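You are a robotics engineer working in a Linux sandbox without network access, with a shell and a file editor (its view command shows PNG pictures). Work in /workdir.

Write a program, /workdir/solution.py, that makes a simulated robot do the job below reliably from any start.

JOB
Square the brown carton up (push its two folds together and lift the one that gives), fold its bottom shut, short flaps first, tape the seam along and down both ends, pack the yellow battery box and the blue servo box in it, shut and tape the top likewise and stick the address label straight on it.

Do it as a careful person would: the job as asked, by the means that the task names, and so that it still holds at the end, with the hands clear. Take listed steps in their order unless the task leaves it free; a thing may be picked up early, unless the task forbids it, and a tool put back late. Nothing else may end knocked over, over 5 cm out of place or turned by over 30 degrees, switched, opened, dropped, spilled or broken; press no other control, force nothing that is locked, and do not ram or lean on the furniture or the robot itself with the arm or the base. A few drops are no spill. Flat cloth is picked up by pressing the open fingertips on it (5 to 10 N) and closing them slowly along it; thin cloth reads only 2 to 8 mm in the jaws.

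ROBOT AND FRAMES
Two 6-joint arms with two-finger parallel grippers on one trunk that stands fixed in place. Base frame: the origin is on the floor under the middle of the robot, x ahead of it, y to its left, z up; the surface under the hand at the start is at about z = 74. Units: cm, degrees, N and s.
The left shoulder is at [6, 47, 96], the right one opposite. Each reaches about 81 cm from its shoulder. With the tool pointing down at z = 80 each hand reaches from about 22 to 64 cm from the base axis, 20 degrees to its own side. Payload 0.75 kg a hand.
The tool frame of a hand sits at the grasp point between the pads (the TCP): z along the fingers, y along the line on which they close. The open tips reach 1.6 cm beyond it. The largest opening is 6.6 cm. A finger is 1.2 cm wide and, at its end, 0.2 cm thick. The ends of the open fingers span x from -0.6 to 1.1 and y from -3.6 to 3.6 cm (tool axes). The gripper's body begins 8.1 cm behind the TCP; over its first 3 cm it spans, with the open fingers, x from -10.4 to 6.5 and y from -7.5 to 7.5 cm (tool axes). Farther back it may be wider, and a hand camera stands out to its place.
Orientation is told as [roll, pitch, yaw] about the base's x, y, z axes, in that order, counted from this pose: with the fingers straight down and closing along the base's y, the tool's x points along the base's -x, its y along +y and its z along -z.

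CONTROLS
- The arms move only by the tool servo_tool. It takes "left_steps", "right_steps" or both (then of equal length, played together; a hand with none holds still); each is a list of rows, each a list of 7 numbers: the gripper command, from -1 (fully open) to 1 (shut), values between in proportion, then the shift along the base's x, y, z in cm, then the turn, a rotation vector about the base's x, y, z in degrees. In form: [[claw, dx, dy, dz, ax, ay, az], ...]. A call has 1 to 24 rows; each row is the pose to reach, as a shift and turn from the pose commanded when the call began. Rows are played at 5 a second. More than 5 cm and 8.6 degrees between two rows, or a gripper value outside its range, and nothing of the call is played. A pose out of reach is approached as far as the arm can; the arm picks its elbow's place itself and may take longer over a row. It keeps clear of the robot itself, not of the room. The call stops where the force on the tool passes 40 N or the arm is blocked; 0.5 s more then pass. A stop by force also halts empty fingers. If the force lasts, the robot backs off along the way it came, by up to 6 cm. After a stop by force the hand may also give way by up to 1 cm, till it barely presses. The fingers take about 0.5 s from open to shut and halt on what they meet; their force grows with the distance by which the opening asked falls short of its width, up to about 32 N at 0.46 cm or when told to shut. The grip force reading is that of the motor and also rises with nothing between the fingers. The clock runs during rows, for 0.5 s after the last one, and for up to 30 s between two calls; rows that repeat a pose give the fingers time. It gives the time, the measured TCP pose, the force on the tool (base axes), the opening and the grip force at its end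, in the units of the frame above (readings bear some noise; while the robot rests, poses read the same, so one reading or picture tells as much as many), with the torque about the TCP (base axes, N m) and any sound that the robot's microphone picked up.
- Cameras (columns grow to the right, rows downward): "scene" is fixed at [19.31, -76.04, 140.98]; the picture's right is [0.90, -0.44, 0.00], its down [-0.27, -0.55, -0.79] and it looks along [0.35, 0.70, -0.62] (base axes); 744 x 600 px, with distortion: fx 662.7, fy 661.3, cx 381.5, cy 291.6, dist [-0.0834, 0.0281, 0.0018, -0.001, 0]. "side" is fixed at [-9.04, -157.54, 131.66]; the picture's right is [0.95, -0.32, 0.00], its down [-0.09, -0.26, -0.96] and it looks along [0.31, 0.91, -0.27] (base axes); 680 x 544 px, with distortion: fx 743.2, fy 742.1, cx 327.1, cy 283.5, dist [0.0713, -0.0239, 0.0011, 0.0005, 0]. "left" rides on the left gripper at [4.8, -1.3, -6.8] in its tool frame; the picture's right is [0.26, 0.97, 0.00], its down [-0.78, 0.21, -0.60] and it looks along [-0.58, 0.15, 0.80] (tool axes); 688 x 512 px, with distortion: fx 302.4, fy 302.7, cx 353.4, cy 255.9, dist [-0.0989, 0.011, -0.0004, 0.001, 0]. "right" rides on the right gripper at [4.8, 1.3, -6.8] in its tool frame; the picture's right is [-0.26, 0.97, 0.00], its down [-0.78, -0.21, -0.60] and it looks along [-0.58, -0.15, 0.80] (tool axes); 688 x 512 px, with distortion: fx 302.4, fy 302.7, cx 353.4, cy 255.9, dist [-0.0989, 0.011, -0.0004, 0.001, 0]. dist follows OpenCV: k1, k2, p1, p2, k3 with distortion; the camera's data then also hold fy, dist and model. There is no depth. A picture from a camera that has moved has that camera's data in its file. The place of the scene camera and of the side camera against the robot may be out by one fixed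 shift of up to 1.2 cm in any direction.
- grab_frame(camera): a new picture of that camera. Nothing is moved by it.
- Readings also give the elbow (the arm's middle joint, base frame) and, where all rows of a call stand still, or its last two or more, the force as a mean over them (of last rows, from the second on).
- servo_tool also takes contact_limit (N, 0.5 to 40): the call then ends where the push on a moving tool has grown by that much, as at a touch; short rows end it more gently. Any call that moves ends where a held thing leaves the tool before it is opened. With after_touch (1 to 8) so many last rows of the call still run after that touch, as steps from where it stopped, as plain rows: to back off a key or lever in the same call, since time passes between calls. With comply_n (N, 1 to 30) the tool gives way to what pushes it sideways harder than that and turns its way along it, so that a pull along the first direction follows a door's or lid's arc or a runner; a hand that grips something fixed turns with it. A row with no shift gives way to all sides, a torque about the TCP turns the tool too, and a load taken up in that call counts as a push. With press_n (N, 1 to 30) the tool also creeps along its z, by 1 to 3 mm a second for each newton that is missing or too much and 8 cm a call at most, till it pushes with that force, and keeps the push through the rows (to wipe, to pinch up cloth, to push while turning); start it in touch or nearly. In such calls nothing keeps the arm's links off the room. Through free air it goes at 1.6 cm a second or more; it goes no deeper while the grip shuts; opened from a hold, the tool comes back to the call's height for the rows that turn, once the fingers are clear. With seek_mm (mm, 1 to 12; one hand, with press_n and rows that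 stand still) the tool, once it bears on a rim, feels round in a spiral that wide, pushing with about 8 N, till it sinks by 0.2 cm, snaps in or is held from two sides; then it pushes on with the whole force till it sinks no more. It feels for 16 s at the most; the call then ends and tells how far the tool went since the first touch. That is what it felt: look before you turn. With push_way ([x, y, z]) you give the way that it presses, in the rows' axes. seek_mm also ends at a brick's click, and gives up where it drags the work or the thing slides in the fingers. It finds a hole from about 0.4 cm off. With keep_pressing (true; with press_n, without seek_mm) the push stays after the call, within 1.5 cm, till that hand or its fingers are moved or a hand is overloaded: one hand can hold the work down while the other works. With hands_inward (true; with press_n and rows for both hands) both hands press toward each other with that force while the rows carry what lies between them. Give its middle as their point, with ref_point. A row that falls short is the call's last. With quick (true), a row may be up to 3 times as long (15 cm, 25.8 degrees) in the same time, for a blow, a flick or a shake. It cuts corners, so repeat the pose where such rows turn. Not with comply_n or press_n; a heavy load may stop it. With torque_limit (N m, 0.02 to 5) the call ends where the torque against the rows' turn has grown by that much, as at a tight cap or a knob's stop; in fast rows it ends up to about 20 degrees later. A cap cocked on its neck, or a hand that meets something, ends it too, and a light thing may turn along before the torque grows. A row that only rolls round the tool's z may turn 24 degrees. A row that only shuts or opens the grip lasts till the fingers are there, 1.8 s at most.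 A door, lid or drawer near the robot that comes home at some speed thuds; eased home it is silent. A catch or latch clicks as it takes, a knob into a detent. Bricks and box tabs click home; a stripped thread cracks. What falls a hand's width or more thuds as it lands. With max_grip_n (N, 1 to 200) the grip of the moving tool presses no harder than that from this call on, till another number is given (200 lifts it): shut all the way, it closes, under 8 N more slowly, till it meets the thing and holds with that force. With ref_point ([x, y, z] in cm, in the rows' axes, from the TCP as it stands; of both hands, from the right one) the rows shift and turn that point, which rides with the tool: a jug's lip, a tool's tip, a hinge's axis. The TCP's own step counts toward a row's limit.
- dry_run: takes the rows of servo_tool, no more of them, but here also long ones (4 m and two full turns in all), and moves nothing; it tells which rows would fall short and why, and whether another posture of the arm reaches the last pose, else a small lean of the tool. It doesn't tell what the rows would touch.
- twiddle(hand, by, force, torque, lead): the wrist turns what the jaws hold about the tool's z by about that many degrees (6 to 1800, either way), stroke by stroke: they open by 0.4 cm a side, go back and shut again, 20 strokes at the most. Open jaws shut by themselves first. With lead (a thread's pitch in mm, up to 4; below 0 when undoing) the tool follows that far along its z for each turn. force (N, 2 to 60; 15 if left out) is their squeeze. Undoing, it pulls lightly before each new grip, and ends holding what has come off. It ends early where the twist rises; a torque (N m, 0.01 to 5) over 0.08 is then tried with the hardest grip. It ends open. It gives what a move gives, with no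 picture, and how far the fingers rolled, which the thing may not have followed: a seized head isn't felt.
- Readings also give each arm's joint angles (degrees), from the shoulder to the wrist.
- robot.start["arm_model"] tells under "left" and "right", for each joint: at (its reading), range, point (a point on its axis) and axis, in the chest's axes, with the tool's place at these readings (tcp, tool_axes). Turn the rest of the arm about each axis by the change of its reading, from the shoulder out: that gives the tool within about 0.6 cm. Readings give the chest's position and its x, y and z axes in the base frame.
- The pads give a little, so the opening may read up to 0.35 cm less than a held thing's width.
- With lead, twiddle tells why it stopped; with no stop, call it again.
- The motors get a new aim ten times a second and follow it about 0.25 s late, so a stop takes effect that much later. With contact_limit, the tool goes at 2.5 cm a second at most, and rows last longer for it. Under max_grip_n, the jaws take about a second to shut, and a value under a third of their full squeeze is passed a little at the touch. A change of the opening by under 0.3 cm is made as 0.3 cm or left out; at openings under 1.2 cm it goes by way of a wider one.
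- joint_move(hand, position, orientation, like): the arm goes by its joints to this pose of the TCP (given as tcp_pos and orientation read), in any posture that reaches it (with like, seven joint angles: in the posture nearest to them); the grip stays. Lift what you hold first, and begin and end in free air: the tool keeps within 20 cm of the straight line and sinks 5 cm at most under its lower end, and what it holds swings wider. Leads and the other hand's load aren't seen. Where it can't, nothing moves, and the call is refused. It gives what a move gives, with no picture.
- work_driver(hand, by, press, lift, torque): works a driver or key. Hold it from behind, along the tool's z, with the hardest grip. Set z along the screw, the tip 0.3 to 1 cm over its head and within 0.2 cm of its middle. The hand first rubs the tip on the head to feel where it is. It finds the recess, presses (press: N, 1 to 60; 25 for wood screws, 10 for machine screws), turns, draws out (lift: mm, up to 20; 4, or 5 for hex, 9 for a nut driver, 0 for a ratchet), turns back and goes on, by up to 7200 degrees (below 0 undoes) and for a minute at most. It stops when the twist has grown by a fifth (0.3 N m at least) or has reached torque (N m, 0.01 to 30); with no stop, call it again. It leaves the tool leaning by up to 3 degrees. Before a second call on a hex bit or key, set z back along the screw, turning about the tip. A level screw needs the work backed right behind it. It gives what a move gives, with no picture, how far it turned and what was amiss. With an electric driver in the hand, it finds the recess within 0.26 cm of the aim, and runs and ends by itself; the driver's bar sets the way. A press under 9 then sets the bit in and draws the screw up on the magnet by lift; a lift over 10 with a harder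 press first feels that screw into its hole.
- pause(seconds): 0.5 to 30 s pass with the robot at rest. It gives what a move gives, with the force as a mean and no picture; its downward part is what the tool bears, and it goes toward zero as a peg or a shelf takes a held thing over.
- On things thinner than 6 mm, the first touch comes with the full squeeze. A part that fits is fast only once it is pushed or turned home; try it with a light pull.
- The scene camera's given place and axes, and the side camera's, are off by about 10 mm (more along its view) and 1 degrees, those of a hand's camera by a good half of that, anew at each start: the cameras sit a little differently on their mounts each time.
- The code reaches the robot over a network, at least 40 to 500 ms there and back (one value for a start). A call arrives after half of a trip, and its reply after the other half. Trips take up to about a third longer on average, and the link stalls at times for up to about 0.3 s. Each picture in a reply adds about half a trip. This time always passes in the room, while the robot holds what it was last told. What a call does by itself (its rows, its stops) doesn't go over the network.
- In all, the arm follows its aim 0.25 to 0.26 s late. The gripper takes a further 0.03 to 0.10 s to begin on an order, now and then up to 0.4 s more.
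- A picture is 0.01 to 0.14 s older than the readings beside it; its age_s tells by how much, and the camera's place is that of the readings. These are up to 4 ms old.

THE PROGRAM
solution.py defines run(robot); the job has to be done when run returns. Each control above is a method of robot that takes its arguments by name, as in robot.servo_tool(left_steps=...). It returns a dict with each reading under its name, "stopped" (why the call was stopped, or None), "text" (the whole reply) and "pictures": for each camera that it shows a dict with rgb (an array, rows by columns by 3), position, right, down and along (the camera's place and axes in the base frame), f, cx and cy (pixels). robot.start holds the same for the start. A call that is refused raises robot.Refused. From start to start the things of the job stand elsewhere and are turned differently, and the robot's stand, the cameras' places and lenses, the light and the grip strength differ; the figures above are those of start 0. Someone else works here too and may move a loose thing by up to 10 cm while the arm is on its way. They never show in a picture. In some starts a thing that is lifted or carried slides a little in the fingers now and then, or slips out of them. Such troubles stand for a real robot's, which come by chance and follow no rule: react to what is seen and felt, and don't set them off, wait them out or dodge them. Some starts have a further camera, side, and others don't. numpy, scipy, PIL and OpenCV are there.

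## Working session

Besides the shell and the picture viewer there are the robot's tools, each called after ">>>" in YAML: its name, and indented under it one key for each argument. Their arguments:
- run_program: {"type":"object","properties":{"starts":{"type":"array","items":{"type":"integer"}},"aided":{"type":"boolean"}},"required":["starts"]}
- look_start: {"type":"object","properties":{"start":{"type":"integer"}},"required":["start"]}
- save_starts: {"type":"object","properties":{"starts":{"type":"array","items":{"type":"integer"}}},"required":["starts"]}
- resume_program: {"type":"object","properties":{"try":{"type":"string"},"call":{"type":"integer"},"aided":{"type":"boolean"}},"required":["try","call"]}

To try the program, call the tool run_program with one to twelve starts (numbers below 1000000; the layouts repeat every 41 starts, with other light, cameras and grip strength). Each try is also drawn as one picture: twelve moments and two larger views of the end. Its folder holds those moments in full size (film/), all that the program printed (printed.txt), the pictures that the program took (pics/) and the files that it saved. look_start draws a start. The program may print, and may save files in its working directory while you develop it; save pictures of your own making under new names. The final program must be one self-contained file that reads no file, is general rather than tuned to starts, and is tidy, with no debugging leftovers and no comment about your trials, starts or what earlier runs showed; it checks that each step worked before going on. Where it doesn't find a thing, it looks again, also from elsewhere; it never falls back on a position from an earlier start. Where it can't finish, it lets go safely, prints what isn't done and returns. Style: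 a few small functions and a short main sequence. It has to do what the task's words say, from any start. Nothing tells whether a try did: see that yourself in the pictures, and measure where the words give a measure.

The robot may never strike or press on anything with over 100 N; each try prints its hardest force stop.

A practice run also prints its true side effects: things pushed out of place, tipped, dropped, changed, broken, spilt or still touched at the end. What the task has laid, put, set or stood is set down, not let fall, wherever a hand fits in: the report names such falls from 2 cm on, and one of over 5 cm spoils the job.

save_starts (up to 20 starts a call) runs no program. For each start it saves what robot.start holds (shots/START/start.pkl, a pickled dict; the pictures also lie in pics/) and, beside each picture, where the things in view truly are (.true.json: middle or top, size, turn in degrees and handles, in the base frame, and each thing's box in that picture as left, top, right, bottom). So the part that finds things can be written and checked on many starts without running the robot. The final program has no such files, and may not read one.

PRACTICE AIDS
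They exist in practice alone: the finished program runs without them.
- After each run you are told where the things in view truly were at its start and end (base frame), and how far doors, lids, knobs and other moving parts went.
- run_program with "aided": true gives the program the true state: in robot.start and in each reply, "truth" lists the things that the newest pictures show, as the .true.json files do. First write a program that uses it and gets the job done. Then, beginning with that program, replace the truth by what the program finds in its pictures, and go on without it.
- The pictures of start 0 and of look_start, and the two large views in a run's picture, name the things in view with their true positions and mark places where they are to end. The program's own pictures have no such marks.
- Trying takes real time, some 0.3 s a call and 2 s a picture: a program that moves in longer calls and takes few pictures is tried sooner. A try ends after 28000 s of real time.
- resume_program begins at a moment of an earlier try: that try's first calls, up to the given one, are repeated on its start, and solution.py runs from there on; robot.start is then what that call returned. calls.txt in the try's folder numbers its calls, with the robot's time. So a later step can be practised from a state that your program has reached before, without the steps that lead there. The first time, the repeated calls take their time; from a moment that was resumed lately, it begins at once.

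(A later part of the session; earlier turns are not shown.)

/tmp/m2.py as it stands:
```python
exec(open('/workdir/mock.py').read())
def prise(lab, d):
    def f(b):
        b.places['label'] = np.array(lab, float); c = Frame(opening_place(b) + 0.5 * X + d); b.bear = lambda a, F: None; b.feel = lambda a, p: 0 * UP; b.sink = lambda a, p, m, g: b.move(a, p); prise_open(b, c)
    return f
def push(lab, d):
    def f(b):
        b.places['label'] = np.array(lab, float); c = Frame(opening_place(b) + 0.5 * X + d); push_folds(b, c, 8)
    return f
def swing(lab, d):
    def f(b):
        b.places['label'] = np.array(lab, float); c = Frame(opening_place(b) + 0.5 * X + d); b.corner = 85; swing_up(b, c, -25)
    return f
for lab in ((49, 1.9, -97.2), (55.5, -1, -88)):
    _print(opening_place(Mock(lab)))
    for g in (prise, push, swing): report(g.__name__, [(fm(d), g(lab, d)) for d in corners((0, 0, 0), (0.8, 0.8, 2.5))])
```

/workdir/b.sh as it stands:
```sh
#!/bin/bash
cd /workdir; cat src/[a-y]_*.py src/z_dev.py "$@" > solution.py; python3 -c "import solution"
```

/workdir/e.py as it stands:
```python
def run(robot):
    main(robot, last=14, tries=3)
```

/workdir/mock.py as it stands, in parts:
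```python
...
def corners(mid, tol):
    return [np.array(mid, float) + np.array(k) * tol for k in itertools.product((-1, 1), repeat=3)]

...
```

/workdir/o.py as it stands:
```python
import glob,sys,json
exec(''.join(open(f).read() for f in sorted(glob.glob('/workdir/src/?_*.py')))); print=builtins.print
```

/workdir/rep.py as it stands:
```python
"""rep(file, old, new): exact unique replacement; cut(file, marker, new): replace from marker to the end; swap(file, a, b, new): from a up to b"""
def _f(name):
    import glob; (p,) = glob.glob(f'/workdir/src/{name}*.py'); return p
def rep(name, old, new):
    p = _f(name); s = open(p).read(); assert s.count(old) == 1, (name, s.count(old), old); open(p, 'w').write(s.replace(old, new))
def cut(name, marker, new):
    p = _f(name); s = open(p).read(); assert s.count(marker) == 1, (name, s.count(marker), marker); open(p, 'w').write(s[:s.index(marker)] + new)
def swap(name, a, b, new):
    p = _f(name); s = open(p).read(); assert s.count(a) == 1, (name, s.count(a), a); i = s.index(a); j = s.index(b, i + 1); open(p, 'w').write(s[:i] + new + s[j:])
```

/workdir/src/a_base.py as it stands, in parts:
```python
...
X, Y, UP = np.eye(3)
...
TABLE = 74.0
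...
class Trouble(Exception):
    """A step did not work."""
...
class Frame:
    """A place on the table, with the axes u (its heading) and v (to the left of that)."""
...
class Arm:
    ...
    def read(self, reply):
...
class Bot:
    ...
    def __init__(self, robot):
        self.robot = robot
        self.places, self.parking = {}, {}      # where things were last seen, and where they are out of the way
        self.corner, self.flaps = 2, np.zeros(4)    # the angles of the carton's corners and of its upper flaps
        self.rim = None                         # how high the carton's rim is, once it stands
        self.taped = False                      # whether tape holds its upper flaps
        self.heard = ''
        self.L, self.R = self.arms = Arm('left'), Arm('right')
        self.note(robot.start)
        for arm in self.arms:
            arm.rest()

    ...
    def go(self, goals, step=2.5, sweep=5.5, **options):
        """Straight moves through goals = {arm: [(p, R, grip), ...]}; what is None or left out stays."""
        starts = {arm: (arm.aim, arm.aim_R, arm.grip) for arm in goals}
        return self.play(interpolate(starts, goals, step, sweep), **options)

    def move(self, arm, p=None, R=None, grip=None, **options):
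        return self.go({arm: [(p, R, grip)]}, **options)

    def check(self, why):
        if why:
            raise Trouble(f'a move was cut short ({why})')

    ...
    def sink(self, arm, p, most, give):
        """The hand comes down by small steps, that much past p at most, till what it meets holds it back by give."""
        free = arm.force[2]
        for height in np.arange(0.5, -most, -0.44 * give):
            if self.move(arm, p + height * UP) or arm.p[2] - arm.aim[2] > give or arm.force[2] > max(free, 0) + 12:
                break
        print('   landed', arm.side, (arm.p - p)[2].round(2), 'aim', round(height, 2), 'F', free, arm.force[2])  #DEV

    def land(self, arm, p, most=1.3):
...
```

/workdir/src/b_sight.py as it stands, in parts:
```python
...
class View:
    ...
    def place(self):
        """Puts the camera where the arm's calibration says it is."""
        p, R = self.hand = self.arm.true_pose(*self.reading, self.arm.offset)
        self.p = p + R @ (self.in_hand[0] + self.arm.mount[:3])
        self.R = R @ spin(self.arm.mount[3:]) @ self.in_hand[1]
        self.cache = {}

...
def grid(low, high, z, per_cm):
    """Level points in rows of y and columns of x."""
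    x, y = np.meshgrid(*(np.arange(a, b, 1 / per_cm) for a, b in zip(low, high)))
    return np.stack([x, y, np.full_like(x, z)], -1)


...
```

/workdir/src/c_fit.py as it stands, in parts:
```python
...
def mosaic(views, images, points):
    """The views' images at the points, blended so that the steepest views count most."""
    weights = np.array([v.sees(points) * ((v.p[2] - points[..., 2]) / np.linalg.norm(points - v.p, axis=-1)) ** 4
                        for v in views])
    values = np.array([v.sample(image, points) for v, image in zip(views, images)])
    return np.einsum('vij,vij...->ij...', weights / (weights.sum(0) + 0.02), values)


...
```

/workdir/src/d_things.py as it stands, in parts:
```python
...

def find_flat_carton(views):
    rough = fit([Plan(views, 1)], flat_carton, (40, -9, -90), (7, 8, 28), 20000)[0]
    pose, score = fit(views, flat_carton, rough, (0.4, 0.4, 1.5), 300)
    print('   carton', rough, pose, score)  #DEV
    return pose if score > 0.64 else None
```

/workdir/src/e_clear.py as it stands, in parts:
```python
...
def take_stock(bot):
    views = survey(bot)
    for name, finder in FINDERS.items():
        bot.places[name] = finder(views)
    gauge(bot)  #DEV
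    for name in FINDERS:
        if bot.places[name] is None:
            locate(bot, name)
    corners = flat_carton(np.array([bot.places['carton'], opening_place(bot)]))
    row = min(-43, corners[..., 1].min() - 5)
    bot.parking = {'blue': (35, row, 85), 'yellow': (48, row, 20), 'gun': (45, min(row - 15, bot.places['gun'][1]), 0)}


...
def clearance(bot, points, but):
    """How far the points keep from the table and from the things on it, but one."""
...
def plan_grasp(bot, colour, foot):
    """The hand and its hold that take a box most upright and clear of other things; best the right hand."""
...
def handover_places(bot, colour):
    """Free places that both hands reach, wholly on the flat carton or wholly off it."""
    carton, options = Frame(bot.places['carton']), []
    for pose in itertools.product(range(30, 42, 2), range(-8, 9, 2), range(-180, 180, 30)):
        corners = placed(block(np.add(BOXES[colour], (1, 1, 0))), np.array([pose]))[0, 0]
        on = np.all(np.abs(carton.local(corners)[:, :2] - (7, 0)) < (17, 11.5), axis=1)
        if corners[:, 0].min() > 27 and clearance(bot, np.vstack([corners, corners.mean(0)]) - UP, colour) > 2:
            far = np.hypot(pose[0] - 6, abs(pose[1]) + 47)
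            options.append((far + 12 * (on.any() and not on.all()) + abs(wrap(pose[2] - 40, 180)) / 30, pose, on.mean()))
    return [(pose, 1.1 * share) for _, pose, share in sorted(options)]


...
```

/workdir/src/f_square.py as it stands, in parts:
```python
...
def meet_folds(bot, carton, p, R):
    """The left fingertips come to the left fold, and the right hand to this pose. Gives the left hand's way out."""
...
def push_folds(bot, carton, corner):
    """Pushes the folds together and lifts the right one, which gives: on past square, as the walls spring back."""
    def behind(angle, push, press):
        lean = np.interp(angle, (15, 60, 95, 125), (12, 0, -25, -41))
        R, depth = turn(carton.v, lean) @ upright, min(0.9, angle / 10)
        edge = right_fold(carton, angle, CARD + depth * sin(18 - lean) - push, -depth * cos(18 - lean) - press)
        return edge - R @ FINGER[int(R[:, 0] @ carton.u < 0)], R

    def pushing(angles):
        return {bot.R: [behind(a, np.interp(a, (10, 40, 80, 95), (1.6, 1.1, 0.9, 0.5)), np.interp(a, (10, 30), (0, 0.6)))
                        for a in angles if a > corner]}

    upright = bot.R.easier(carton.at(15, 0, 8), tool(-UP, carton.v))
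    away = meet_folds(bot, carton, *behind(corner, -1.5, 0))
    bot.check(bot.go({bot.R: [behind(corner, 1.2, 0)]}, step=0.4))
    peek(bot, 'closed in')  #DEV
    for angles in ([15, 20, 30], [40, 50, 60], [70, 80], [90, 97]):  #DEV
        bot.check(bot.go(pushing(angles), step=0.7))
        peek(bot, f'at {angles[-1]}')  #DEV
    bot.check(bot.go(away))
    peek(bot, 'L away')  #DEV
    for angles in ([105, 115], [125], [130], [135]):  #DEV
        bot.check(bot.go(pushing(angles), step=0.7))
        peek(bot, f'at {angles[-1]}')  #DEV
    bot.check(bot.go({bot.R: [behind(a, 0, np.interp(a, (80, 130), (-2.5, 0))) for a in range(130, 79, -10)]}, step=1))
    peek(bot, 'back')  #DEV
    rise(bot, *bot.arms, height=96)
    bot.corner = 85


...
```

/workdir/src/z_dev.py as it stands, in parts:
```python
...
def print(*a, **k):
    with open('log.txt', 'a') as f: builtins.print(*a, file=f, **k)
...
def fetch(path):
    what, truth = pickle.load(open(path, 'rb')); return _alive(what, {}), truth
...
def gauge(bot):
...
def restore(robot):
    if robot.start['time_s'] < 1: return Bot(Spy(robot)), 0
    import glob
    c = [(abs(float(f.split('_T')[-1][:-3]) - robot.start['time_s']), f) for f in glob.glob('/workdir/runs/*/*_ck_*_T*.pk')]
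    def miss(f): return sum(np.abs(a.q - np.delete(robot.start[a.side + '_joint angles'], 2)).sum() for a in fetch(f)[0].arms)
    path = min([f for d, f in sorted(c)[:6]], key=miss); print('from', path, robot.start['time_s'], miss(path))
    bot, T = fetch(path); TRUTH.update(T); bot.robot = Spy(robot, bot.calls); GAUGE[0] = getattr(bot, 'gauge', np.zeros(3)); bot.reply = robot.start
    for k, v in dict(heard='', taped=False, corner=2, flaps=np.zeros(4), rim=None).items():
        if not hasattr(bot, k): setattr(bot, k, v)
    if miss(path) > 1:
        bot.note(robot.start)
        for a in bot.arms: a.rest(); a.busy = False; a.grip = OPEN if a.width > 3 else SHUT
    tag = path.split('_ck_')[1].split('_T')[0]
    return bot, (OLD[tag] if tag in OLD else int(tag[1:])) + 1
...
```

```bash
cd /workdir && python3 - <<'E'
exec(open('/workdir/rep.py').read())
rep('a_', """        free = arm.force[2]
        for height in np.arange(0.5, -most, -0.44 * give):
            if self.move(arm, p + height * UP) or arm.p[2] - arm.aim[2] > give or arm.force[2] > max(free, 0) + 12:
                break
        print('   landed', arm.side, (arm.p - p)[2].round(2), 'aim', round(height, 2), 'F', free, arm.force[2])  #DEV
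""", """        lag, force = np.clip(arm.p[2] - arm.aim[2], 0, 0.25) + give, max(arm.force[2], 0) + 12
        for height in np.arange(0.5, -most, -0.44 * give):
            if self.move(arm, p + height * UP) or arm.p[2] - arm.aim[2] > lag or arm.force[2] > force:
                break
        print('   landed', arm.side, (arm.p - p)[2].round(2), 'aim', round(height, 2), 'lag', round(lag, 2), 'F', round(force - 12), arm.force[2])  #DEV
""")
rep('a_', "        self.corner, self.flaps = 2, np.zeros(4)", "        self.edge = None                        # where the table begins, along x\n        self.corner, self.flaps = 2, np.zeros(4)")
rep('d_', "def find_flat_carton(views):", '''def find_edge(views):
    """Where the wood of the table begins, ahead of the robot."""
    points = grid((16, -40), (39, 8), TABLE, 2.5)
    warmth = mosaic(views, [np.log((v.rgb[..., 0] + np.float32(8)) / (v.rgb[..., 2] + np.float32(8))) for v in views], points)
    steps = np.convolve(np.median(warmth, axis=0), [1, 1, 1, 0, -1, -1, -1], 'valid')
    return points[0, steps.argmax() + 3, 0]


def find_flat_carton(views):''')
rep('e_', "    gauge(bot)  #DEV\n", "    bot.edge = find_edge(views)\n    print('edge', bot.edge)  #DEV\n    gauge(bot)  #DEV\n")
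rep('e_', "range(30, 42, 2), range(-8, 9, 2)", "range(30, 44, 2), range(-8, 9, 2)")
rep('e_', "        if corners[:, 0].min() > 27 and clearance(bot, np.vstack([corners, corners.mean(0)]) - UP, colour) > 2:",
    "        free = clearance(bot, np.vstack([corners, corners.mean(0)]) - UP, colour)\n        if corners[:, 0].min() > max(bot.edge, 27) and free > 2:")
rep('f_', """    bot.check(bot.go({bot.R: [behind(corner, 1.2, 0)]}, step=0.4))
""", """    for push in np.arange(0.6, 3.1, 0.2):       # till the carton lies against the left hand
        bot.check(bot.move(bot.R, *behind(corner, push, 0), step=0.4))
        lags.append((bot.R.p - bot.R.aim) @ carton.u)
        if lags[-1] > min(lags) + 0.3:
            break
    else:
        raise Trouble('the hands do not get hold of the folds')
    print('   closing', np.array(lags), 'extra', push - 1.5)  #DEV
    carton = Frame(carton.pose - max(push - 1.5, 0) * carton.u)
""")
rep('f_', "    away = meet_folds(bot, carton, *behind(corner, -1.5, 0))\n", "    away, lags = meet_folds(bot, carton, *behind(corner, -1.5, 0)), []\n")
rep('z_', "dict(heard='',", "dict(edge=26, heard='',")
E
./b.sh /tmp/e5.py; cat /tmp/e5.py
cat > /tmp/ho.py <<'E'
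exec(open('/workdir/o.py').read())
for s in (231,220,232):
    d=f'/workdir/runs/124_start{s}/'; views,T=fetch(d+'00_survey.pk'); b=fetch(glob.glob(d+'*ck_s1*')[0])[0]
    for v in views:
        a=b.L if v.arm.side=='left' else b.R; v.arm.offset,v.arm.mount=a.offset,a.mount; v.place()
    b.edge=find_edge(views); print(s,b.edge,b.places['carton'])
    for c in ('blue','yellow'):
        o=handover_places(b,c); print(c,o[:6]); was=b.places[c]
        for pose,foot in o[:3]:
            b.places[c]=np.array(pose,float); arm,box,hold,roll=plan_grasp(b,c,foot)
        b.places[c]=np.array(b.parking[c],float)
E
python3 /tmp/ho.py | sed 's/np.float64//g' | cut -c1-250; tail -18 log.txt | sed 's/np.float64//g'; rm -f log.txt
```

```text
def run(robot):
    main(robot, last=5, tries=3)
231 31.599999999999945 [ 48.3   -2.62 -88.9 ]
blue [((42, 0, -150), (1.1)), ((42, 0, 30), (1.1)), ((40, 0, -90), (1.1)), ((40, 0, 90), (1.1)), ((42, 0, -120), (1.1)), ((42, 0, 60), (1.1))]
   grasp [((1.1), 'right', (0, -1.05), 0), ((1.4), 'right', (-15, 0.0), 0)]
   grasp [((1.1), 'right', (0, -1.05), 0), ((1.4), 'right', (-15, 0.0), 0)]
   grasp [((0.2), 'right', (0, 0.0), 0), ((0.7), 'right', (0, 0.0), 0)]
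yellow [((34, 0, -90), (0.0)), ((34, 0, 90), (0.0)), ((34, -2, -90), (0.0)), ((34, -2, 90), (0.0)), ((34, 2, -90), (0.0)), ((34, 2, 90), (0.0))]
   grasp [((0.2), 'right', (0, 0.0), 0), ((0.7), 'right', (0, 0.0), 0)]
   grasp [((0.2), 'right', (0, 0.0), 0), ((0.7), 'right', (0, 0.0), 0)]
   grasp [((0.2), 'right', (0, 0.0), 0), ((0.7), 'right', (0, 0.0), 0)]
220 30.39999999999995 [ 36.56 -12.35 -20.89]
blue [((36, 6, -150), (0.0)), ((36, 6, 30), (0.0)), ((36, 4, -30), (0.0)), ((36, 4, 150), (0.0)), ((38, 4, -180), (0.0)), ((38, 4, 0), (0.0))]
   grasp [((2.3), 'right', (-15, 0.0), 0), ((2.4), 'right', (-15, 1.05), 0)]
   grasp [((2.3), 'right', (-15, 0.0), 0), ((2.4), 'right', (-15, 1.05), 0)]
   grasp [((7.6), 'left', (0, 0.0), -10), ((8.3), 'left', (0, 0.0), 10)]
yellow [((38, 4, -180), (0.0)), ((38, 4, 0), (0.0)), ((38, 6, -150), (0.0)), ((38, 6, 30), (0.0)), ((38, 4, -30), (0.0)), ((38, 4, 150), (0.0))]
   grasp [((6.3), 'left', (0, 2.05), 0), ((6.5), 'left', (15, 0.0), 0)]
   grasp [((6.3), 'left', (0, 2.05), 0), ((6.5), 'left', (15, 0.0), 0)]
   grasp [((1.4), 'right', (-15, 0.0), 0), ((2.0), 'right', (15, 0.0), 0)]
232 25.599999999999966 [ 36.48 -12.1  -18.19]
blue [((32, 4, -180), (0.0)), ((32, 4, 0), (0.0)), ((32, 6, -150), (0.0)), ((32, 6, 30), (0.0)), ((34, 4, -180), (0.0)), ((34, 4, 0), (0.0))]
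   grasp [((8.4), 'right', (45, 0.0), 0), ((8.6), 'right', (-45, 0.0), 0)]
   grasp [((8.4), 'right', (45, 0.0), 0), ((8.6), 'right', (-45, 0.0), 0)]
   grasp [((1.2), 'right', (0, -1.05), 0), ((1.7), 'right', (0, 1.05), 0)]
yellow [((34, 4, -180), (0.0)), ((34, 4, 0), (0.0)), ((34, 6, -150), (0.0)), ((34, 6, 30), (0.0)), ((36, 4, -180), (0.0)), ((36, 4, 0), (0.0))]
   grasp [((5.1), 'right', (45, 2.05), 0), ((5.3), 'right', (-45, -2.05), 0)]
   grasp [((5.1), 'right', (45, 2.05), 0), ((5.3), 'right', (-45, -2.05), 0)]
   grasp [((1.2), 'right', (0, -2.05), 0), ((1.7), 'right', (0, 2.05), 0)]tail: cannot open 'log.txt' for reading: No such file or directory
```

```bash
cd /workdir
./b.sh e.py; python3 /tmp/m2.py 2>&1 | tail -8 | cut -c1-150
```

```text
## swing
   swing_up:1370 r step 9 @(0.8 -0.8 -2.5) q(55 -11 143 -84 18 5)
[ 37.06 -11.6  -56.24]
## prise
## push
   TROUBLE the hands do not get hold of the folds 8 (-0.8 -0.8 -2.5)
## swing
   swing_up:1370 r step 9 @(-0.8 0.8 2.5) q(59 -6 136 -74 18 -1)
```

>>> run_program:
  starts: [231,225,234,236,237,238,240,241,242]
  aided: true

```text
start 231: the program ran to its end; ended at 2793 s after 1354 calls; force stops 0; side effects: none; picture: runs/125_start231/film.png
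truly, at the start (base frame, cm): brown carton middle [48.0, -3.5, 74.2], turned -90.0 degrees; yellow battery box middle [38.7, 19.8, 75.7], turned -167.0 degrees; brown carton inside top [44.0, -3.5, 81.3], turned -90.0 degrees; blue servo box middle [39.2, 11.7, 75.4], turned -23.0 degrees; address label middle [63.0, 18.0, 81.5], turned -90.0 degrees; brown carton back bottom flap middle [39.9, -17.5, 75.1], turned to 0.0 degrees (shut 90.0, open 0.0); brown carton front bottom flap middle [39.9, -3.5, 74.2], turned to 0.0 degrees (shut 90.0, open 0.0); brown carton right bottom flap middle [40.3, -20.5, 74.4], turned to -0.0 degrees (shut 90.0, open 0.0); brown carton left bottom flap middle [40.3, -0.5, 74.8], turned to 0.0 degrees (shut 90.0, open 0.0); brown carton back wall middle [48.0, -17.5, 75.1], turned to 178.0 degrees (shut 90.0, open 0.0); brown carton right wall middle [48.0, -20.5, 74.4], turned to 2.0 degrees (shut 90.0, open 0.0); brown carton left wall middle [48.0, -0.5, 74.8], turned to 2.0 degrees (shut 90.0, open 0.0); brown carton back top flap middle [56.1, -17.5, 75.1], turned to 0.0 degrees (shut 90.0, open 0.0); brown carton right top flap middle [55.7, -20.5, 74.4], turned to -0.0 degrees (shut 90.0, open 0.0); brown carton front top flap middle [56.1, -3.5, 74.2], turned to 0.0 degrees (shut 90.0, open 0.0); brown carton left top flap middle [55.7, -0.5, 74.8], turned to 0.0 degrees (shut 90.0, open 0.0)
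truly, at the end (base frame, cm): brown carton middle [32.3, -16.9, 78.7], turned 150.0 degrees; address label middle [63.0, 18.0, 81.5], turned -90.0 degrees; brown carton back top flap middle [37.2, -7.2, 83.4], turned to 89.0 degrees (shut 90.0, open 0.0); brown carton right top flap middle [30.0, -7.0, 82.6], turned to 94.6 degrees (shut 90.0, open 0.0); brown carton front top flap middle [34.1, -13.8, 83.3], turned to 90.5 degrees (shut 90.0, open 0.0); brown carton left top flap middle [41.3, -14.0, 82.5], turned to 96.2 degrees (shut 90.0, open 0.0); brown carton right wall middle [26.9, -5.4, 78.7], turned to 87.2 degrees (shut 90.0, open 0.0); brown carton back wall middle [39.0, -4.2, 78.7], turned to 92.8 degrees (shut 90.0, open 0.0); brown carton left wall middle [44.5, -15.7, 78.7], turned to 87.2 degrees (shut 90.0, open 0.0); brown carton back bottom flap middle [37.2, -7.2, 74.2], turned to 90.0 degrees (shut 90.0, open 0.0); red tape gun middle [39.9, -39.8, 76.7], turned 39.0 degrees
truly, parts that move: brown carton back bottom flap turns from 90 (shut) to 0 (open) degrees: 0 at the start, -50.5 to 90.6 on the way, 90 at the end; brown carton front bottom flap turns from 90 (shut) to 0 (open) degrees: 0 at the start, -1.6 to 90.8 on the way, 90 at the end; brown carton right bottom flap turns from 90 (shut) to 0 (open) degrees: -0 at the start, -1.5 to 171.2 on the way, 95.3 at the end; brown carton left bottom flap turns from 90 (shut) to 0 (open) degrees: 0 at the start, 0 to 172 on the way, 95.8 at the end; brown carton back wall turns from 90 (shut) to 0 (open) degrees: 178 at the start, 45 to 178 on the way, 92.8 at the end; brown carton right wall turns from 90 (shut) to 0 (open) degrees: 2 at the start, 2 to 135 on the way, 87.2 at the end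; brown carton left wall turns from 90 (shut) to 0 (open) degrees: 2 at the start, 2 to 135 on the way, 87.2 at the end; brown carton back top flap turns from 90 (shut) to 0 (open) degrees: 0 at the start, -0.6 to 90.5 on the way, 89 at the end

start 225: the program ran to its end; ended at 2168 s after 1011 calls; force stops 0; side effects: none; picture: runs/125_start225/film.png
truly, at the start (base frame, cm): brown carton middle [40.9, -11.2, 74.2], turned -86.0 degrees; yellow battery box middle [40.9, 8.7, 75.7], turned -80.0 degrees; brown carton inside top [37.0, -11.5, 81.3], turned -86.0 degrees; blue servo box middle [31.4, 8.2, 75.4], turned 102.0 degrees; address label middle [53.9, 8.8, 81.5], turned -87.0 degrees; brown carton back bottom flap middle [33.8, -25.7, 75.1], turned to 0.0 degrees (shut 90.0, open 0.0); brown carton left bottom flap middle [33.0, -8.8, 74.8], turned to 0.0 degrees (shut 90.0, open 0.0); brown carton back wall middle [42.0, -25.2, 75.1], turned to 178.0 degrees (shut 90.0, open 0.0); label feeder middle [56.5, 9.0, 77.7], turned -87.0 degrees; brown carton left wall middle [40.7, -8.2, 74.8], turned to 2.0 degrees (shut 90.0, open 0.0); brown carton right bottom flap middle [34.4, -28.7, 74.4], turned to -0.0 degrees (shut 90.0, open 0.0); brown carton right wall middle [42.2, -28.2, 74.4], turned to 2.0 degrees (shut 90.0, open 0.0); brown carton front bottom flap middle [32.8, -11.8, 74.2], turned to 0.0 degrees (shut 90.0, open 0.0); brown carton back top flap middle [50.1, -24.6, 75.1], turned to 0.0 degrees (shut 90.0, open 0.0); brown carton left top flap middle [48.5, -7.6, 74.8], turned to 0.0 degrees (shut 90.0, open 0.0); brown carton right top flap middle [49.9, -27.6, 74.4], turned to -0.0 degrees (shut 90.0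, open 0.0)
truly, at the end (base frame, cm): brown carton middle [34.4, -18.8, 78.7], turned 161.0 degrees; address label middle [36.2, -11.7, 83.5], turned -110.0 degrees; red tape gun middle [45.1, -46.1, 76.9], turned -1.0 degrees
truly, parts that move: brown carton back bottom flap turns from 90 (shut) to 0 (open) degrees: 0 at the start, -49.4 to 90.6 on the way, 90 at the end; brown carton left bottom flap turns from 90 (shut) to 0 (open) degrees: 0 at the start, 0 to 172 on the way, 93.1 at the end; brown carton back wall turns from 90 (shut) to 0 (open) degrees: 178 at the start, 45 to 178 on the way, 92.7 at the end; brown carton left wall turns from 90 (shut) to 0 (open) degrees: 2 at the start, 2 to 135 on the way, 87.3 at the end; brown carton right bottom flap turns from 90 (shut) to 0 (open) degrees: -0 at the start, -0.7 to 170.7 on the way, 94.7 at the end; brown carton right wall turns from 90 (shut) to 0 (open) degrees: 2 at the start, 2 to 135 on the way, 87.3 at the end; brown carton front bottom flap turns from 90 (shut) to 0 (open) degrees: 0 at the start, -0.8 to 90.8 on the way, 90 at the end; brown carton back top flap turns from 90 (shut) to 0 (open) degrees: 0 at the start, -0.2 to 90.4 on the way, 90.4 at the end

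start 234: the program ran to its end; ended at 2286 s after 1036 calls; force stops 0; side effects: none; picture: runs/125_start234/film.png
truly, at the start (base frame, cm): yellow battery box middle [44.3, 7.0, 75.7], turned -48.0 degrees; brown carton inside top [43.5, -10.1, 81.3], turned -117.0 degrees; blue servo box middle [33.1, 4.9, 75.4], turned 8.0 degrees; address label middle [63.4, 7.6, 81.5], turned -88.0 degrees; brown carton back bottom flap middle [33.5, -20.7, 75.1], turned to 0.0 degrees (shut 90.0, open 0.0); brown carton right bottom flap middle [32.5, -23.6, 74.4], turned to -0.0 degrees (shut 90.0, open 0.0); brown carton front bottom flap middle [39.8, -8.2, 74.2], turned to 0.0 degrees (shut 90.0, open 0.0); brown carton left bottom flap middle [41.5, -5.7, 74.8], turned to 0.0 degrees (shut 90.0, open 0.0); brown carton back wall middle [40.8, -24.3, 75.1], turned to 178.0 degrees (shut 90.0, open 0.0); brown carton right wall middle [39.4, -27.1, 74.4], turned to 2.0 degrees (shut 90.0, open 0.0); brown carton left wall middle [48.4, -9.2, 74.8], turned to 2.0 degrees (shut 90.0, open 0.0); brown carton back top flap middle [48.1, -28.0, 75.1], turned to 0.0 degrees (shut 90.0, open 0.0); brown carton right top flap middle [46.4, -30.5, 74.4], turned to -0.0 degrees (shut 90.0, open 0.0); brown carton front top flap middle [54.3, -15.5, 74.2], turned to 0.0 degrees (shut 90.0, open 0.0); brown carton left top flap middle [55.3, -12.6, 74.8], turned to 0.0 degrees (shut 90.0, open 0.0); label feeder middle [66.0, 7.7, 77.7], turned -88.0 degrees
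truly, at the end (base frame, cm): brown carton middle [33.9, -19.5, 78.7], turned 159.0 degrees; address label middle [36.1, -12.4, 83.5], turned -111.0 degrees; red tape gun middle [46.9, -45.5, 76.9], turned 7.0 degrees
truly, parts that move: brown carton back bottom flap turns from 90 (shut) to 0 (open) degrees: 0 at the start, -51.4 to 90.6 on the way, 90 at the end; brown carton right bottom flap turns from 90 (shut) to 0 (open) degrees: -0 at the start, -0.6 to 170.4 on the way, 91.8 at the end; brown carton front bottom flap turns from 90 (shut) to 0 (open) degrees: 0 at the start, -1.7 to 90.9 on the way, 90 at the end; brown carton left bottom flap turns from 90 (shut) to 0 (open) degrees: 0 at the start, 0 to 170.1 on the way, 91.8 at the end; brown carton back wall turns from 90 (shut) to 0 (open) degrees: 178 at the start, 45 to 178 on the way, 92.1 at the end; brown carton right wall turns from 90 (shut) to 0 (open) degrees: 2 at the start, 2 to 135 on the way, 87.9 at the end; brown carton left wall turns from 90 (shut) to 0 (open) degrees: 2 at the start, 2 to 135 on the way, 87.9 at the end; brown carton back top flap turns from 90 (shut) to 0 (open) degrees: 0 at the start, 0 to 90.7 on the way, 90.6 at the end

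start 236: the program ran to its end; ended at 1692 s after 840 calls; force stops 0; side effects: parcel servo on the floor; parcel servo was dropped, not set down; picture: runs/125_start236/film.png
truly, at the start (base frame, cm): brown carton middle [49.6, -2.7, 74.2], turned -90.0 degrees; yellow battery box middle [35.5, 8.8, 75.7], turned -176.0 degrees; brown carton inside top [45.6, -2.7, 81.3], turned -90.0 degrees; blue servo box middle [35.3, 18.0, 75.4], turned 156.0 degrees; address label middle [55.7, 16.6, 81.5], turned -77.0 degrees; label feeder middle [58.3, 17.2, 77.7], turned -77.0 degrees; brown carton left bottom flap middle [41.8, 0.4, 74.8], turned to 0.0 degrees (shut 90.0, open 0.0); brown carton left wall middle [49.6, 0.3, 74.8], turned to 2.0 degrees (shut 90.0, open 0.0); brown carton front bottom flap middle [41.4, -2.6, 74.2], turned to 0.0 degrees (shut 90.0, open 0.0); brown carton left top flap middle [57.3, 0.3, 74.8], turned to 0.0 degrees (shut 90.0, open 0.0); brown carton back bottom flap middle [41.4, -16.6, 75.1], turned to 0.0 degrees (shut 90.0, open 0.0); brown carton front top flap middle [57.7, -2.7, 74.2], turned to 0.0 degrees (shut 90.0, open 0.0); brown carton right bottom flap middle [41.7, -19.7, 74.4], turned to -0.0 degrees (shut 90.0, open 0.0); brown carton back wall middle [49.5, -16.7, 75.1], turned to 178.0 degrees (shut 90.0, open 0.0); brown carton right wall middle [49.5, -19.7, 74.4], turned to 2.0 degrees (shut 90.0, open 0.0)
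truly, at the end (base frame, cm): brown carton middle [31.1, -16.5, 78.7], turned 125.0 degrees; address label middle [55.7, 16.6, 81.5], turned -77.0 degrees; label feeder middle [58.3, 17.2, 77.7], turned -77.0 degrees; brown carton right top flap middle [30.8, -3.8, 86.5], turned to 0.0 degrees (shut 90.0, open 0.0); red tape gun middle [46.3, -58.3, 76.9], turned 2.0 degrees; brown carton back top flap middle [42.4, -7.7, 86.9], turned to 0.1 degrees (shut 90.0, open 0.0); brown carton right wall middle [30.9, -3.8, 78.7], turned to 87.3 degrees (shut 90.0, open 0.0); brown carton back wall middle [42.4, -7.7, 78.7], turned to 92.7 degrees (shut 90.0, open 0.0); brown carton left top flap middle [42.6, -20.4, 86.5], turned to 0.0 degrees (shut 90.0, open 0.0); brown carton back bottom flap middle [39.5, -9.7, 74.2], turned to 90.4 degrees (shut 90.0, open 0.0); brown carton front top flap middle [31.0, -16.5, 86.9], turned to -0.6 degrees (shut 90.0, open 0.0)
truly, parts that move: brown carton left bottom flap turns from 90 (shut) to 0 (open) degrees: 0 at the start, 0 to 170 on the way, 91.4 at the end; brown carton left wall turns from 90 (shut) to 0 (open) degrees: 2 at the start, 2 to 135 on the way, 87.3 at the end; brown carton front bottom flap turns from 90 (shut) to 0 (open) degrees: 0 at the start, -1.7 to 90.6 on the way, 90.4 at the end; brown carton left top flap turns from 90 (shut) to 0 (open) degrees: 0 at the start, 0 to 0 on the way, 0 at the end; brown carton back bottom flap turns from 90 (shut) to 0 (open) degrees: 0 at the start, -49.2 to 90.5 on the way, 90.4 at the end; brown carton front top flap turns from 90 (shut) to 0 (open) degrees: 0 at the start, -0.6 to 2.4 on the way, -0.6 at the end; brown carton right bottom flap turns from 90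 (shut) to 0 (open) degrees: -0 at the start, -0.5 to 169.1 on the way, 94 at the end; brown carton back wall turns from 90 (shut) to 0 (open) degrees: 178 at the start, 45 to 178 on the way, 92.7 at the end

start 237: the program ran to its end; ended at 2529 s after 1047 calls; force stops 0; side effects: none; picture: runs/125_start237/film.png
truly, at the start (base frame, cm): brown carton middle [43.0, -13.5, 74.2], turned -90.0 degrees; yellow battery box middle [46.7, 4.2, 75.7], turned 99.0 degrees; brown carton inside top [39.0, -13.5, 81.3], turned -90.0 degrees; blue servo box middle [33.7, 11.0, 75.4], turned 17.0 degrees; address label middle [58.0, 8.0, 81.5], turned -90.0 degrees; brown carton left bottom flap middle [35.3, -10.5, 74.8], turned to 0.0 degrees (shut 90.0, open 0.0); brown carton front bottom flap middle [34.9, -13.5, 74.2], turned to 0.0 degrees (shut 90.0, open 0.0); brown carton left wall middle [43.0, -10.5, 74.8], turned to 2.0 degrees (shut 90.0, open 0.0); brown carton back bottom flap middle [34.9, -27.5, 75.1], turned to 0.0 degrees (shut 90.0, open 0.0); brown carton back wall middle [43.0, -27.5, 75.1], turned to 178.0 degrees (shut 90.0, open 0.0); brown carton left top flap middle [50.7, -10.5, 74.8], turned to 0.0 degrees (shut 90.0, open 0.0); brown carton right bottom flap middle [35.3, -30.5, 74.4], turned to -0.0 degrees (shut 90.0, open 0.0); brown carton front top flap middle [51.1, -13.5, 74.2], turned to 0.0 degrees (shut 90.0, open 0.0); brown carton right wall middle [43.0, -30.5, 74.4], turned to 2.0 degrees (shut 90.0, open 0.0); brown carton back top flap middle [51.1, -27.5, 75.1], turned to 0.0 degrees (shut 90.0, open 0.0); brown carton right top flap middle [50.7, -30.5, 74.4], turned to -0.0 degrees (shut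 90.0, open 0.0)
truly, at the end (base frame, cm): brown carton middle [35.0, -18.7, 78.7], turned 160.0 degrees; address label middle [36.8, -11.6, 83.5], turned -111.0 degrees; red tape gun middle [47.0, -49.5, 76.9], turned 1.0 degrees
truly, parts that move: brown carton left bottom flap turns from 90 (shut) to 0 (open) degrees: 0 at the start, 0 to 171.5 on the way, 96.8 at the end; brown carton front bottom flap turns from 90 (shut) to 0 (open) degrees: 0 at the start, -1.4 to 90.8 on the way, 90 at the end; brown carton left wall turns from 90 (shut) to 0 (open) degrees: 2 at the start, 2 to 135 on the way, 87.6 at the end; brown carton back bottom flap turns from 90 (shut) to 0 (open) degrees: 0 at the start, -49.5 to 90.6 on the way, 90 at the end; brown carton back wall turns from 90 (shut) to 0 (open) degrees: 178 at the start, 45 to 178 on the way, 92.4 at the end; brown carton left top flap turns from 90 (shut) to 0 (open) degrees: 0 at the start, -1.2 to 168.8 on the way, 96.6 at the end; brown carton right bottom flap turns from 90 (shut) to 0 (open) degrees: -0 at the start, -1.1 to 170.5 on the way, 96 at the end; brown carton front top flap turns from 90 (shut) to 0 (open) degrees: 0 at the start, -1.3 to 90.7 on the way, 90.4 at the end

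start 238: the program ran to its end; ended at 2318 s after 1167 calls; force stops 0; side effects: none; picture: runs/125_start238/film.png
truly, at the start (base frame, cm): brown carton middle [42.8, -14.0, 74.2], turned -86.0 degrees; yellow battery box middle [47.0, 8.1, 75.7], turned 86.0 degrees; brown carton inside top [38.8, -14.2, 81.3], turned -86.0 degrees; blue servo box middle [30.6, -0.1, 75.4], turned 82.0 degrees; address label middle [62.9, 8.1, 81.5], turned -87.0 degrees; brown carton back wall middle [43.7, -28.0, 75.1], turned to 178.0 degrees (shut 90.0, open 0.0); brown carton right wall middle [43.9, -31.0, 74.4], turned to 2.0 degrees (shut 90.0, open 0.0); brown carton back bottom flap middle [35.6, -28.5, 75.1], turned to 0.0 degrees (shut 90.0, open 0.0); brown carton right bottom flap middle [36.1, -31.5, 74.4], turned to -0.0 degrees (shut 90.0, open 0.0); brown carton back top flap middle [51.8, -27.4, 75.1], turned to 0.0 degrees (shut 90.0, open 0.0); brown carton right top flap middle [51.6, -30.5, 74.4], turned to -0.0 degrees (shut 90.0, open 0.0); red tape gun middle [50.9, -44.5, 76.9], turned 6.0 degrees; brown carton front bottom flap middle [34.7, -14.5, 74.2], turned to 0.0 degrees (shut 90.0, open 0.0); brown carton left wall middle [42.6, -11.0, 74.8], turned to 2.0 degrees (shut 90.0, open 0.0); brown carton front top flap middle [50.9, -13.5, 74.2], turned to 0.0 degrees (shut 90.0, open 0.0); brown carton left bottom flap middle [34.9, -11.5, 74.8], turned to 0.0 degrees (shut 90.0, open 0.0)
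truly, at the end (base frame, cm): brown carton middle [34.2, -19.3, 78.7], turned 161.0 degrees; address label middle [35.9, -12.1, 83.5], turned -110.0 degrees; red tape gun middle [50.4, -44.6, 76.9], turned 6.0 degrees
truly, parts that move: brown carton back wall turns from 90 (shut) to 0 (open) degrees: 178 at the start, 45 to 178 on the way, 92.8 at the end; brown carton right wall turns from 90 (shut) to 0 (open) degrees: 2 at the start, 2 to 135 on the way, 87.2 at the end; brown carton back bottom flap turns from 90 (shut) to 0 (open) degrees: 0 at the start, -52.7 to 90.8 on the way, 90 at the end; brown carton right bottom flap turns from 90 (shut) to 0 (open) degrees: -0 at the start, -0.6 to 172 on the way, 99.2 at the end; brown carton back top flap turns from 90 (shut) to 0 (open) degrees: 0 at the start, -2.2 to 90.4 on the way, 90.4 at the end; brown carton right top flap turns from 90 (shut) to 0 (open) degrees: -0 at the start, -0 to 167.9 on the way, 92.8 at the end; brown carton front bottom flap turns from 90 (shut) to 0 (open) degrees: 0 at the start, 0 to 90.8 on the way, 90 at the end; brown carton left wall turns from 90 (shut) to 0 (open) degrees: 2 at the start, 2 to 135 on the way, 87.2 at the end

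start 240: the program ran to its end; ended at 2125 s after 1058 calls; force stops 0; side effects: none; picture: runs/125_start240/film.png
truly, at the start (base frame, cm): brown carton middle [47.1, -15.5, 74.2], turned -87.0 degrees; yellow battery box middle [37.1, -0.3, 75.7], turned 5.0 degrees; brown carton inside top [43.1, -15.7, 81.3], turned -87.0 degrees; blue servo box middle [34.0, 9.7, 75.4], turned 38.0 degrees; address label middle [54.1, 6.6, 81.5], turned -109.0 degrees; brown carton back wall middle [47.9, -29.4, 75.1], turned to 178.0 degrees (shut 90.0, open 0.0); brown carton right wall middle [48.0, -32.5, 74.4], turned to 2.0 degrees (shut 90.0, open 0.0); brown carton back bottom flap middle [39.7, -29.9, 75.1], turned to 0.0 degrees (shut 90.0, open 0.0); brown carton right bottom flap middle [40.3, -32.9, 74.4], turned to -0.0 degrees (shut 90.0, open 0.0); brown carton back top flap middle [56.0, -29.0, 75.1], turned to 0.0 degrees (shut 90.0, open 0.0); brown carton right top flap middle [55.8, -32.0, 74.4], turned to -0.0 degrees (shut 90.0, open 0.0); red tape gun middle [50.2, -48.8, 76.9], turned 0.0 degrees; brown carton front bottom flap middle [38.9, -15.9, 74.2], turned to 0.0 degrees (shut 90.0, open 0.0); label feeder middle [56.6, 5.8, 77.7], turned -109.0 degrees; brown carton left wall middle [46.9, -12.5, 74.8], turned to 2.0 degrees (shut 90.0, open 0.0); brown carton front top flap middle [55.2, -15.0, 74.2], turned to 0.0 degrees (shut 90.0, open 0.0)
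truly, at the end (base frame, cm): brown carton middle [34.4, -19.1, 78.7], turned 160.0 degrees; address label middle [36.4, -12.1, 83.5], turned -109.0 degrees; red tape gun middle [50.0, -49.1, 76.9], turned -2.0 degrees
truly, parts that move: brown carton back wall turns from 90 (shut) to 0 (open) degrees: 178 at the start, 45 to 178 on the way, 92.7 at the end; brown carton right wall turns from 90 (shut) to 0 (open) degrees: 2 at the start, 2 to 135 on the way, 87.3 at the end; brown carton back bottom flap turns from 90 (shut) to 0 (open) degrees: 0 at the start, -49.7 to 90.6 on the way, 90 at the end; brown carton right bottom flap turns from 90 (shut) to 0 (open) degrees: -0 at the start, -1.2 to 172 on the way, 94.3 at the end; brown carton back top flap turns from 90 (shut) to 0 (open) degrees: 0 at the start, 0 to 90.6 on the way, 90.5 at the end; brown carton right top flap turns from 90 (shut) to 0 (open) degrees: -0 at the start, -0 to 166.3 on the way, 97.7 at the end; brown carton front bottom flap turns from 90 (shut) to 0 (open) degrees: 0 at the start, -2.4 to 90.7 on the way, 90 at the end; brown carton left wall turns from 90 (shut) to 0 (open) degrees: 2 at the start, 2 to 135 on the way, 87.3 at the end

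start 241: the program ran to its end; ended at 2198 s after 1095 calls; force stops 0; side effects: none; picture: runs/125_start241/film.png
truly, at the start (base frame, cm): brown carton middle [42.7, -13.7, 74.2], turned -78.0 degrees; yellow battery box middle [50.4, 9.1, 75.7], turned -70.0 degrees; brown carton inside top [38.8, -14.5, 81.3], turned -78.0 degrees; blue servo box middle [40.9, 5.3, 75.4], turned 99.0 degrees; address label middle [62.2, 9.0, 81.5], turned -88.0 degrees; brown carton back bottom flap middle [37.6, -29.0, 75.1], turned to 0.0 degrees (shut 90.0, open 0.0); brown carton front bottom flap middle [34.7, -15.3, 74.2], turned to 0.0 degrees (shut 90.0, open 0.0); brown carton left bottom flap middle [34.5, -12.3, 74.8], turned to 0.0 degrees (shut 90.0, open 0.0); brown carton back wall middle [45.5, -27.4, 75.1], turned to 178.0 degrees (shut 90.0, open 0.0); brown carton right bottom flap middle [38.6, -31.9, 74.4], turned to -0.0 degrees (shut 90.0, open 0.0); brown carton left wall middle [42.0, -10.7, 74.8], turned to 2.0 degrees (shut 90.0, open 0.0); brown carton right wall middle [46.1, -30.3, 74.4], turned to 2.0 degrees (shut 90.0, open 0.0); brown carton back top flap middle [53.5, -25.7, 75.1], turned to 0.0 degrees (shut 90.0, open 0.0); brown carton front top flap middle [50.6, -12.0, 74.2], turned to 0.0 degrees (shut 90.0, open 0.0); brown carton left top flap middle [49.6, -9.1, 74.8], turned to 0.0 degrees (shut 90.0, open 0.0); brown carton right top flap middle [53.7, -28.7, 74.4], turned to -0.0 degrees (shut 90.0, open 0.0)
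truly, at the end (base frame, cm): brown carton middle [34.4, -19.2, 78.7], turned 160.0 degrees; address label middle [36.1, -12.2, 83.5], turned -110.0 degrees; red tape gun middle [45.3, -45.6, 76.9], turned -2.0 degrees
truly, parts that move: brown carton back bottom flap turns from 90 (shut) to 0 (open) degrees: 0 at the start, -51 to 90.5 on the way, 90 at the end; brown carton front bottom flap turns from 90 (shut) to 0 (open) degrees: 0 at the start, -0.9 to 90.8 on the way, 90 at the end; brown carton left bottom flap turns from 90 (shut) to 0 (open) degrees: 0 at the start, 0 to 170.9 on the way, 95.4 at the end; brown carton back wall turns from 90 (shut) to 0 (open) degrees: 178 at the start, 45 to 178 on the way, 92.8 at the end; brown carton right bottom flap turns from 90 (shut) to 0 (open) degrees: -0 at the start, -0.5 to 172 on the way, 93 at the end; brown carton left wall turns from 90 (shut) to 0 (open) degrees: 2 at the start, 2 to 135 on the way, 87.2 at the end; brown carton right wall turns from 90 (shut) to 0 (open) degrees: 2 at the start, 2 to 135 on the way, 87.2 at the end; brown carton back top flap turns from 90 (shut) to 0 (open) degrees: 0 at the start, -1.4 to 90.4 on the way, 90.4 at the end

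start 242: the program ran to its end; ended at 2179 s after 1062 calls; force stops 0; side effects: none; picture: runs/125_start242/film.png
truly, at the start (base frame, cm): brown carton middle [40.9, -14.6, 74.2], turned -89.0 degrees; yellow battery box middle [43.5, 4.6, 75.7], turned 155.0 degrees; brown carton inside top [37.0, -14.7, 81.3], turned -89.0 degrees; blue servo box middle [31.7, 1.2, 75.4], turned -12.0 degrees; address label middle [59.0, 8.8, 81.5], turned -97.0 degrees; brown carton back wall middle [41.3, -28.6, 75.1], turned to 178.0 degrees (shut 90.0, open 0.0); brown carton back bottom flap middle [33.1, -28.8, 75.1], turned to 0.0 degrees (shut 90.0, open 0.0); brown carton right wall middle [41.3, -31.6, 74.4], turned to 2.0 degrees (shut 90.0, open 0.0); brown carton right bottom flap middle [33.6, -31.8, 74.4], turned to -0.0 degrees (shut 90.0, open 0.0); brown carton back top flap middle [49.4, -28.4, 75.1], turned to 0.0 degrees (shut 90.0, open 0.0); brown carton front bottom flap middle [32.8, -14.8, 74.2], turned to 0.0 degrees (shut 90.0, open 0.0); brown carton left wall middle [40.8, -11.6, 74.8], turned to 2.0 degrees (shut 90.0, open 0.0); red tape gun middle [44.9, -44.7, 76.9], turned -1.0 degrees; brown carton left bottom flap middle [33.1, -11.8, 74.8], turned to 0.0 degrees (shut 90.0, open 0.0); brown carton front top flap middle [49.0, -14.4, 74.2], turned to 0.0 degrees (shut 90.0, open 0.0); brown carton left top flap middle [48.6, -11.4, 74.8], turned to 0.0 degrees (shut 90.0, open 0.0)
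truly, at the end (base frame, cm): brown carton middle [35.8, -19.4, 78.7], turned 160.0 degrees; address label middle [37.5, -12.6, 83.5], turned -111.0 degrees; red tape gun middle [44.7, -45.0, 76.9], turned -2.0 degrees
truly, parts that move: brown carton back wall turns from 90 (shut) to 0 (open) degrees: 178 at the start, 45 to 178 on the way, 92.7 at the end; brown carton back bottom flap turns from 90 (shut) to 0 (open) degrees: 0 at the start, -49.3 to 90.6 on the way, 90 at the end; brown carton right wall turns from 90 (shut) to 0 (open) degrees: 2 at the start, 2 to 135 on the way, 87.3 at the end; brown carton right bottom flap turns from 90 (shut) to 0 (open) degrees: -0 at the start, -0.4 to 172 on the way, 95 at the end; brown carton back top flap turns from 90 (shut) to 0 (open) degrees: 0 at the start, -0.8 to 90.5 on the way, 90.4 at the end; brown carton front bottom flap turns from 90 (shut) to 0 (open) degrees: 0 at the start, -1.1 to 90.8 on the way, 90 at the end; brown carton left wall turns from 90 (shut) to 0 (open) degrees: 2 at the start, 2 to 135 on the way, 87.3 at the end; brown carton left bottom flap turns from 90 (shut) to 0 (open) degrees: 0 at the start, 0 to 170.6 on the way, 95.3 at the end
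```

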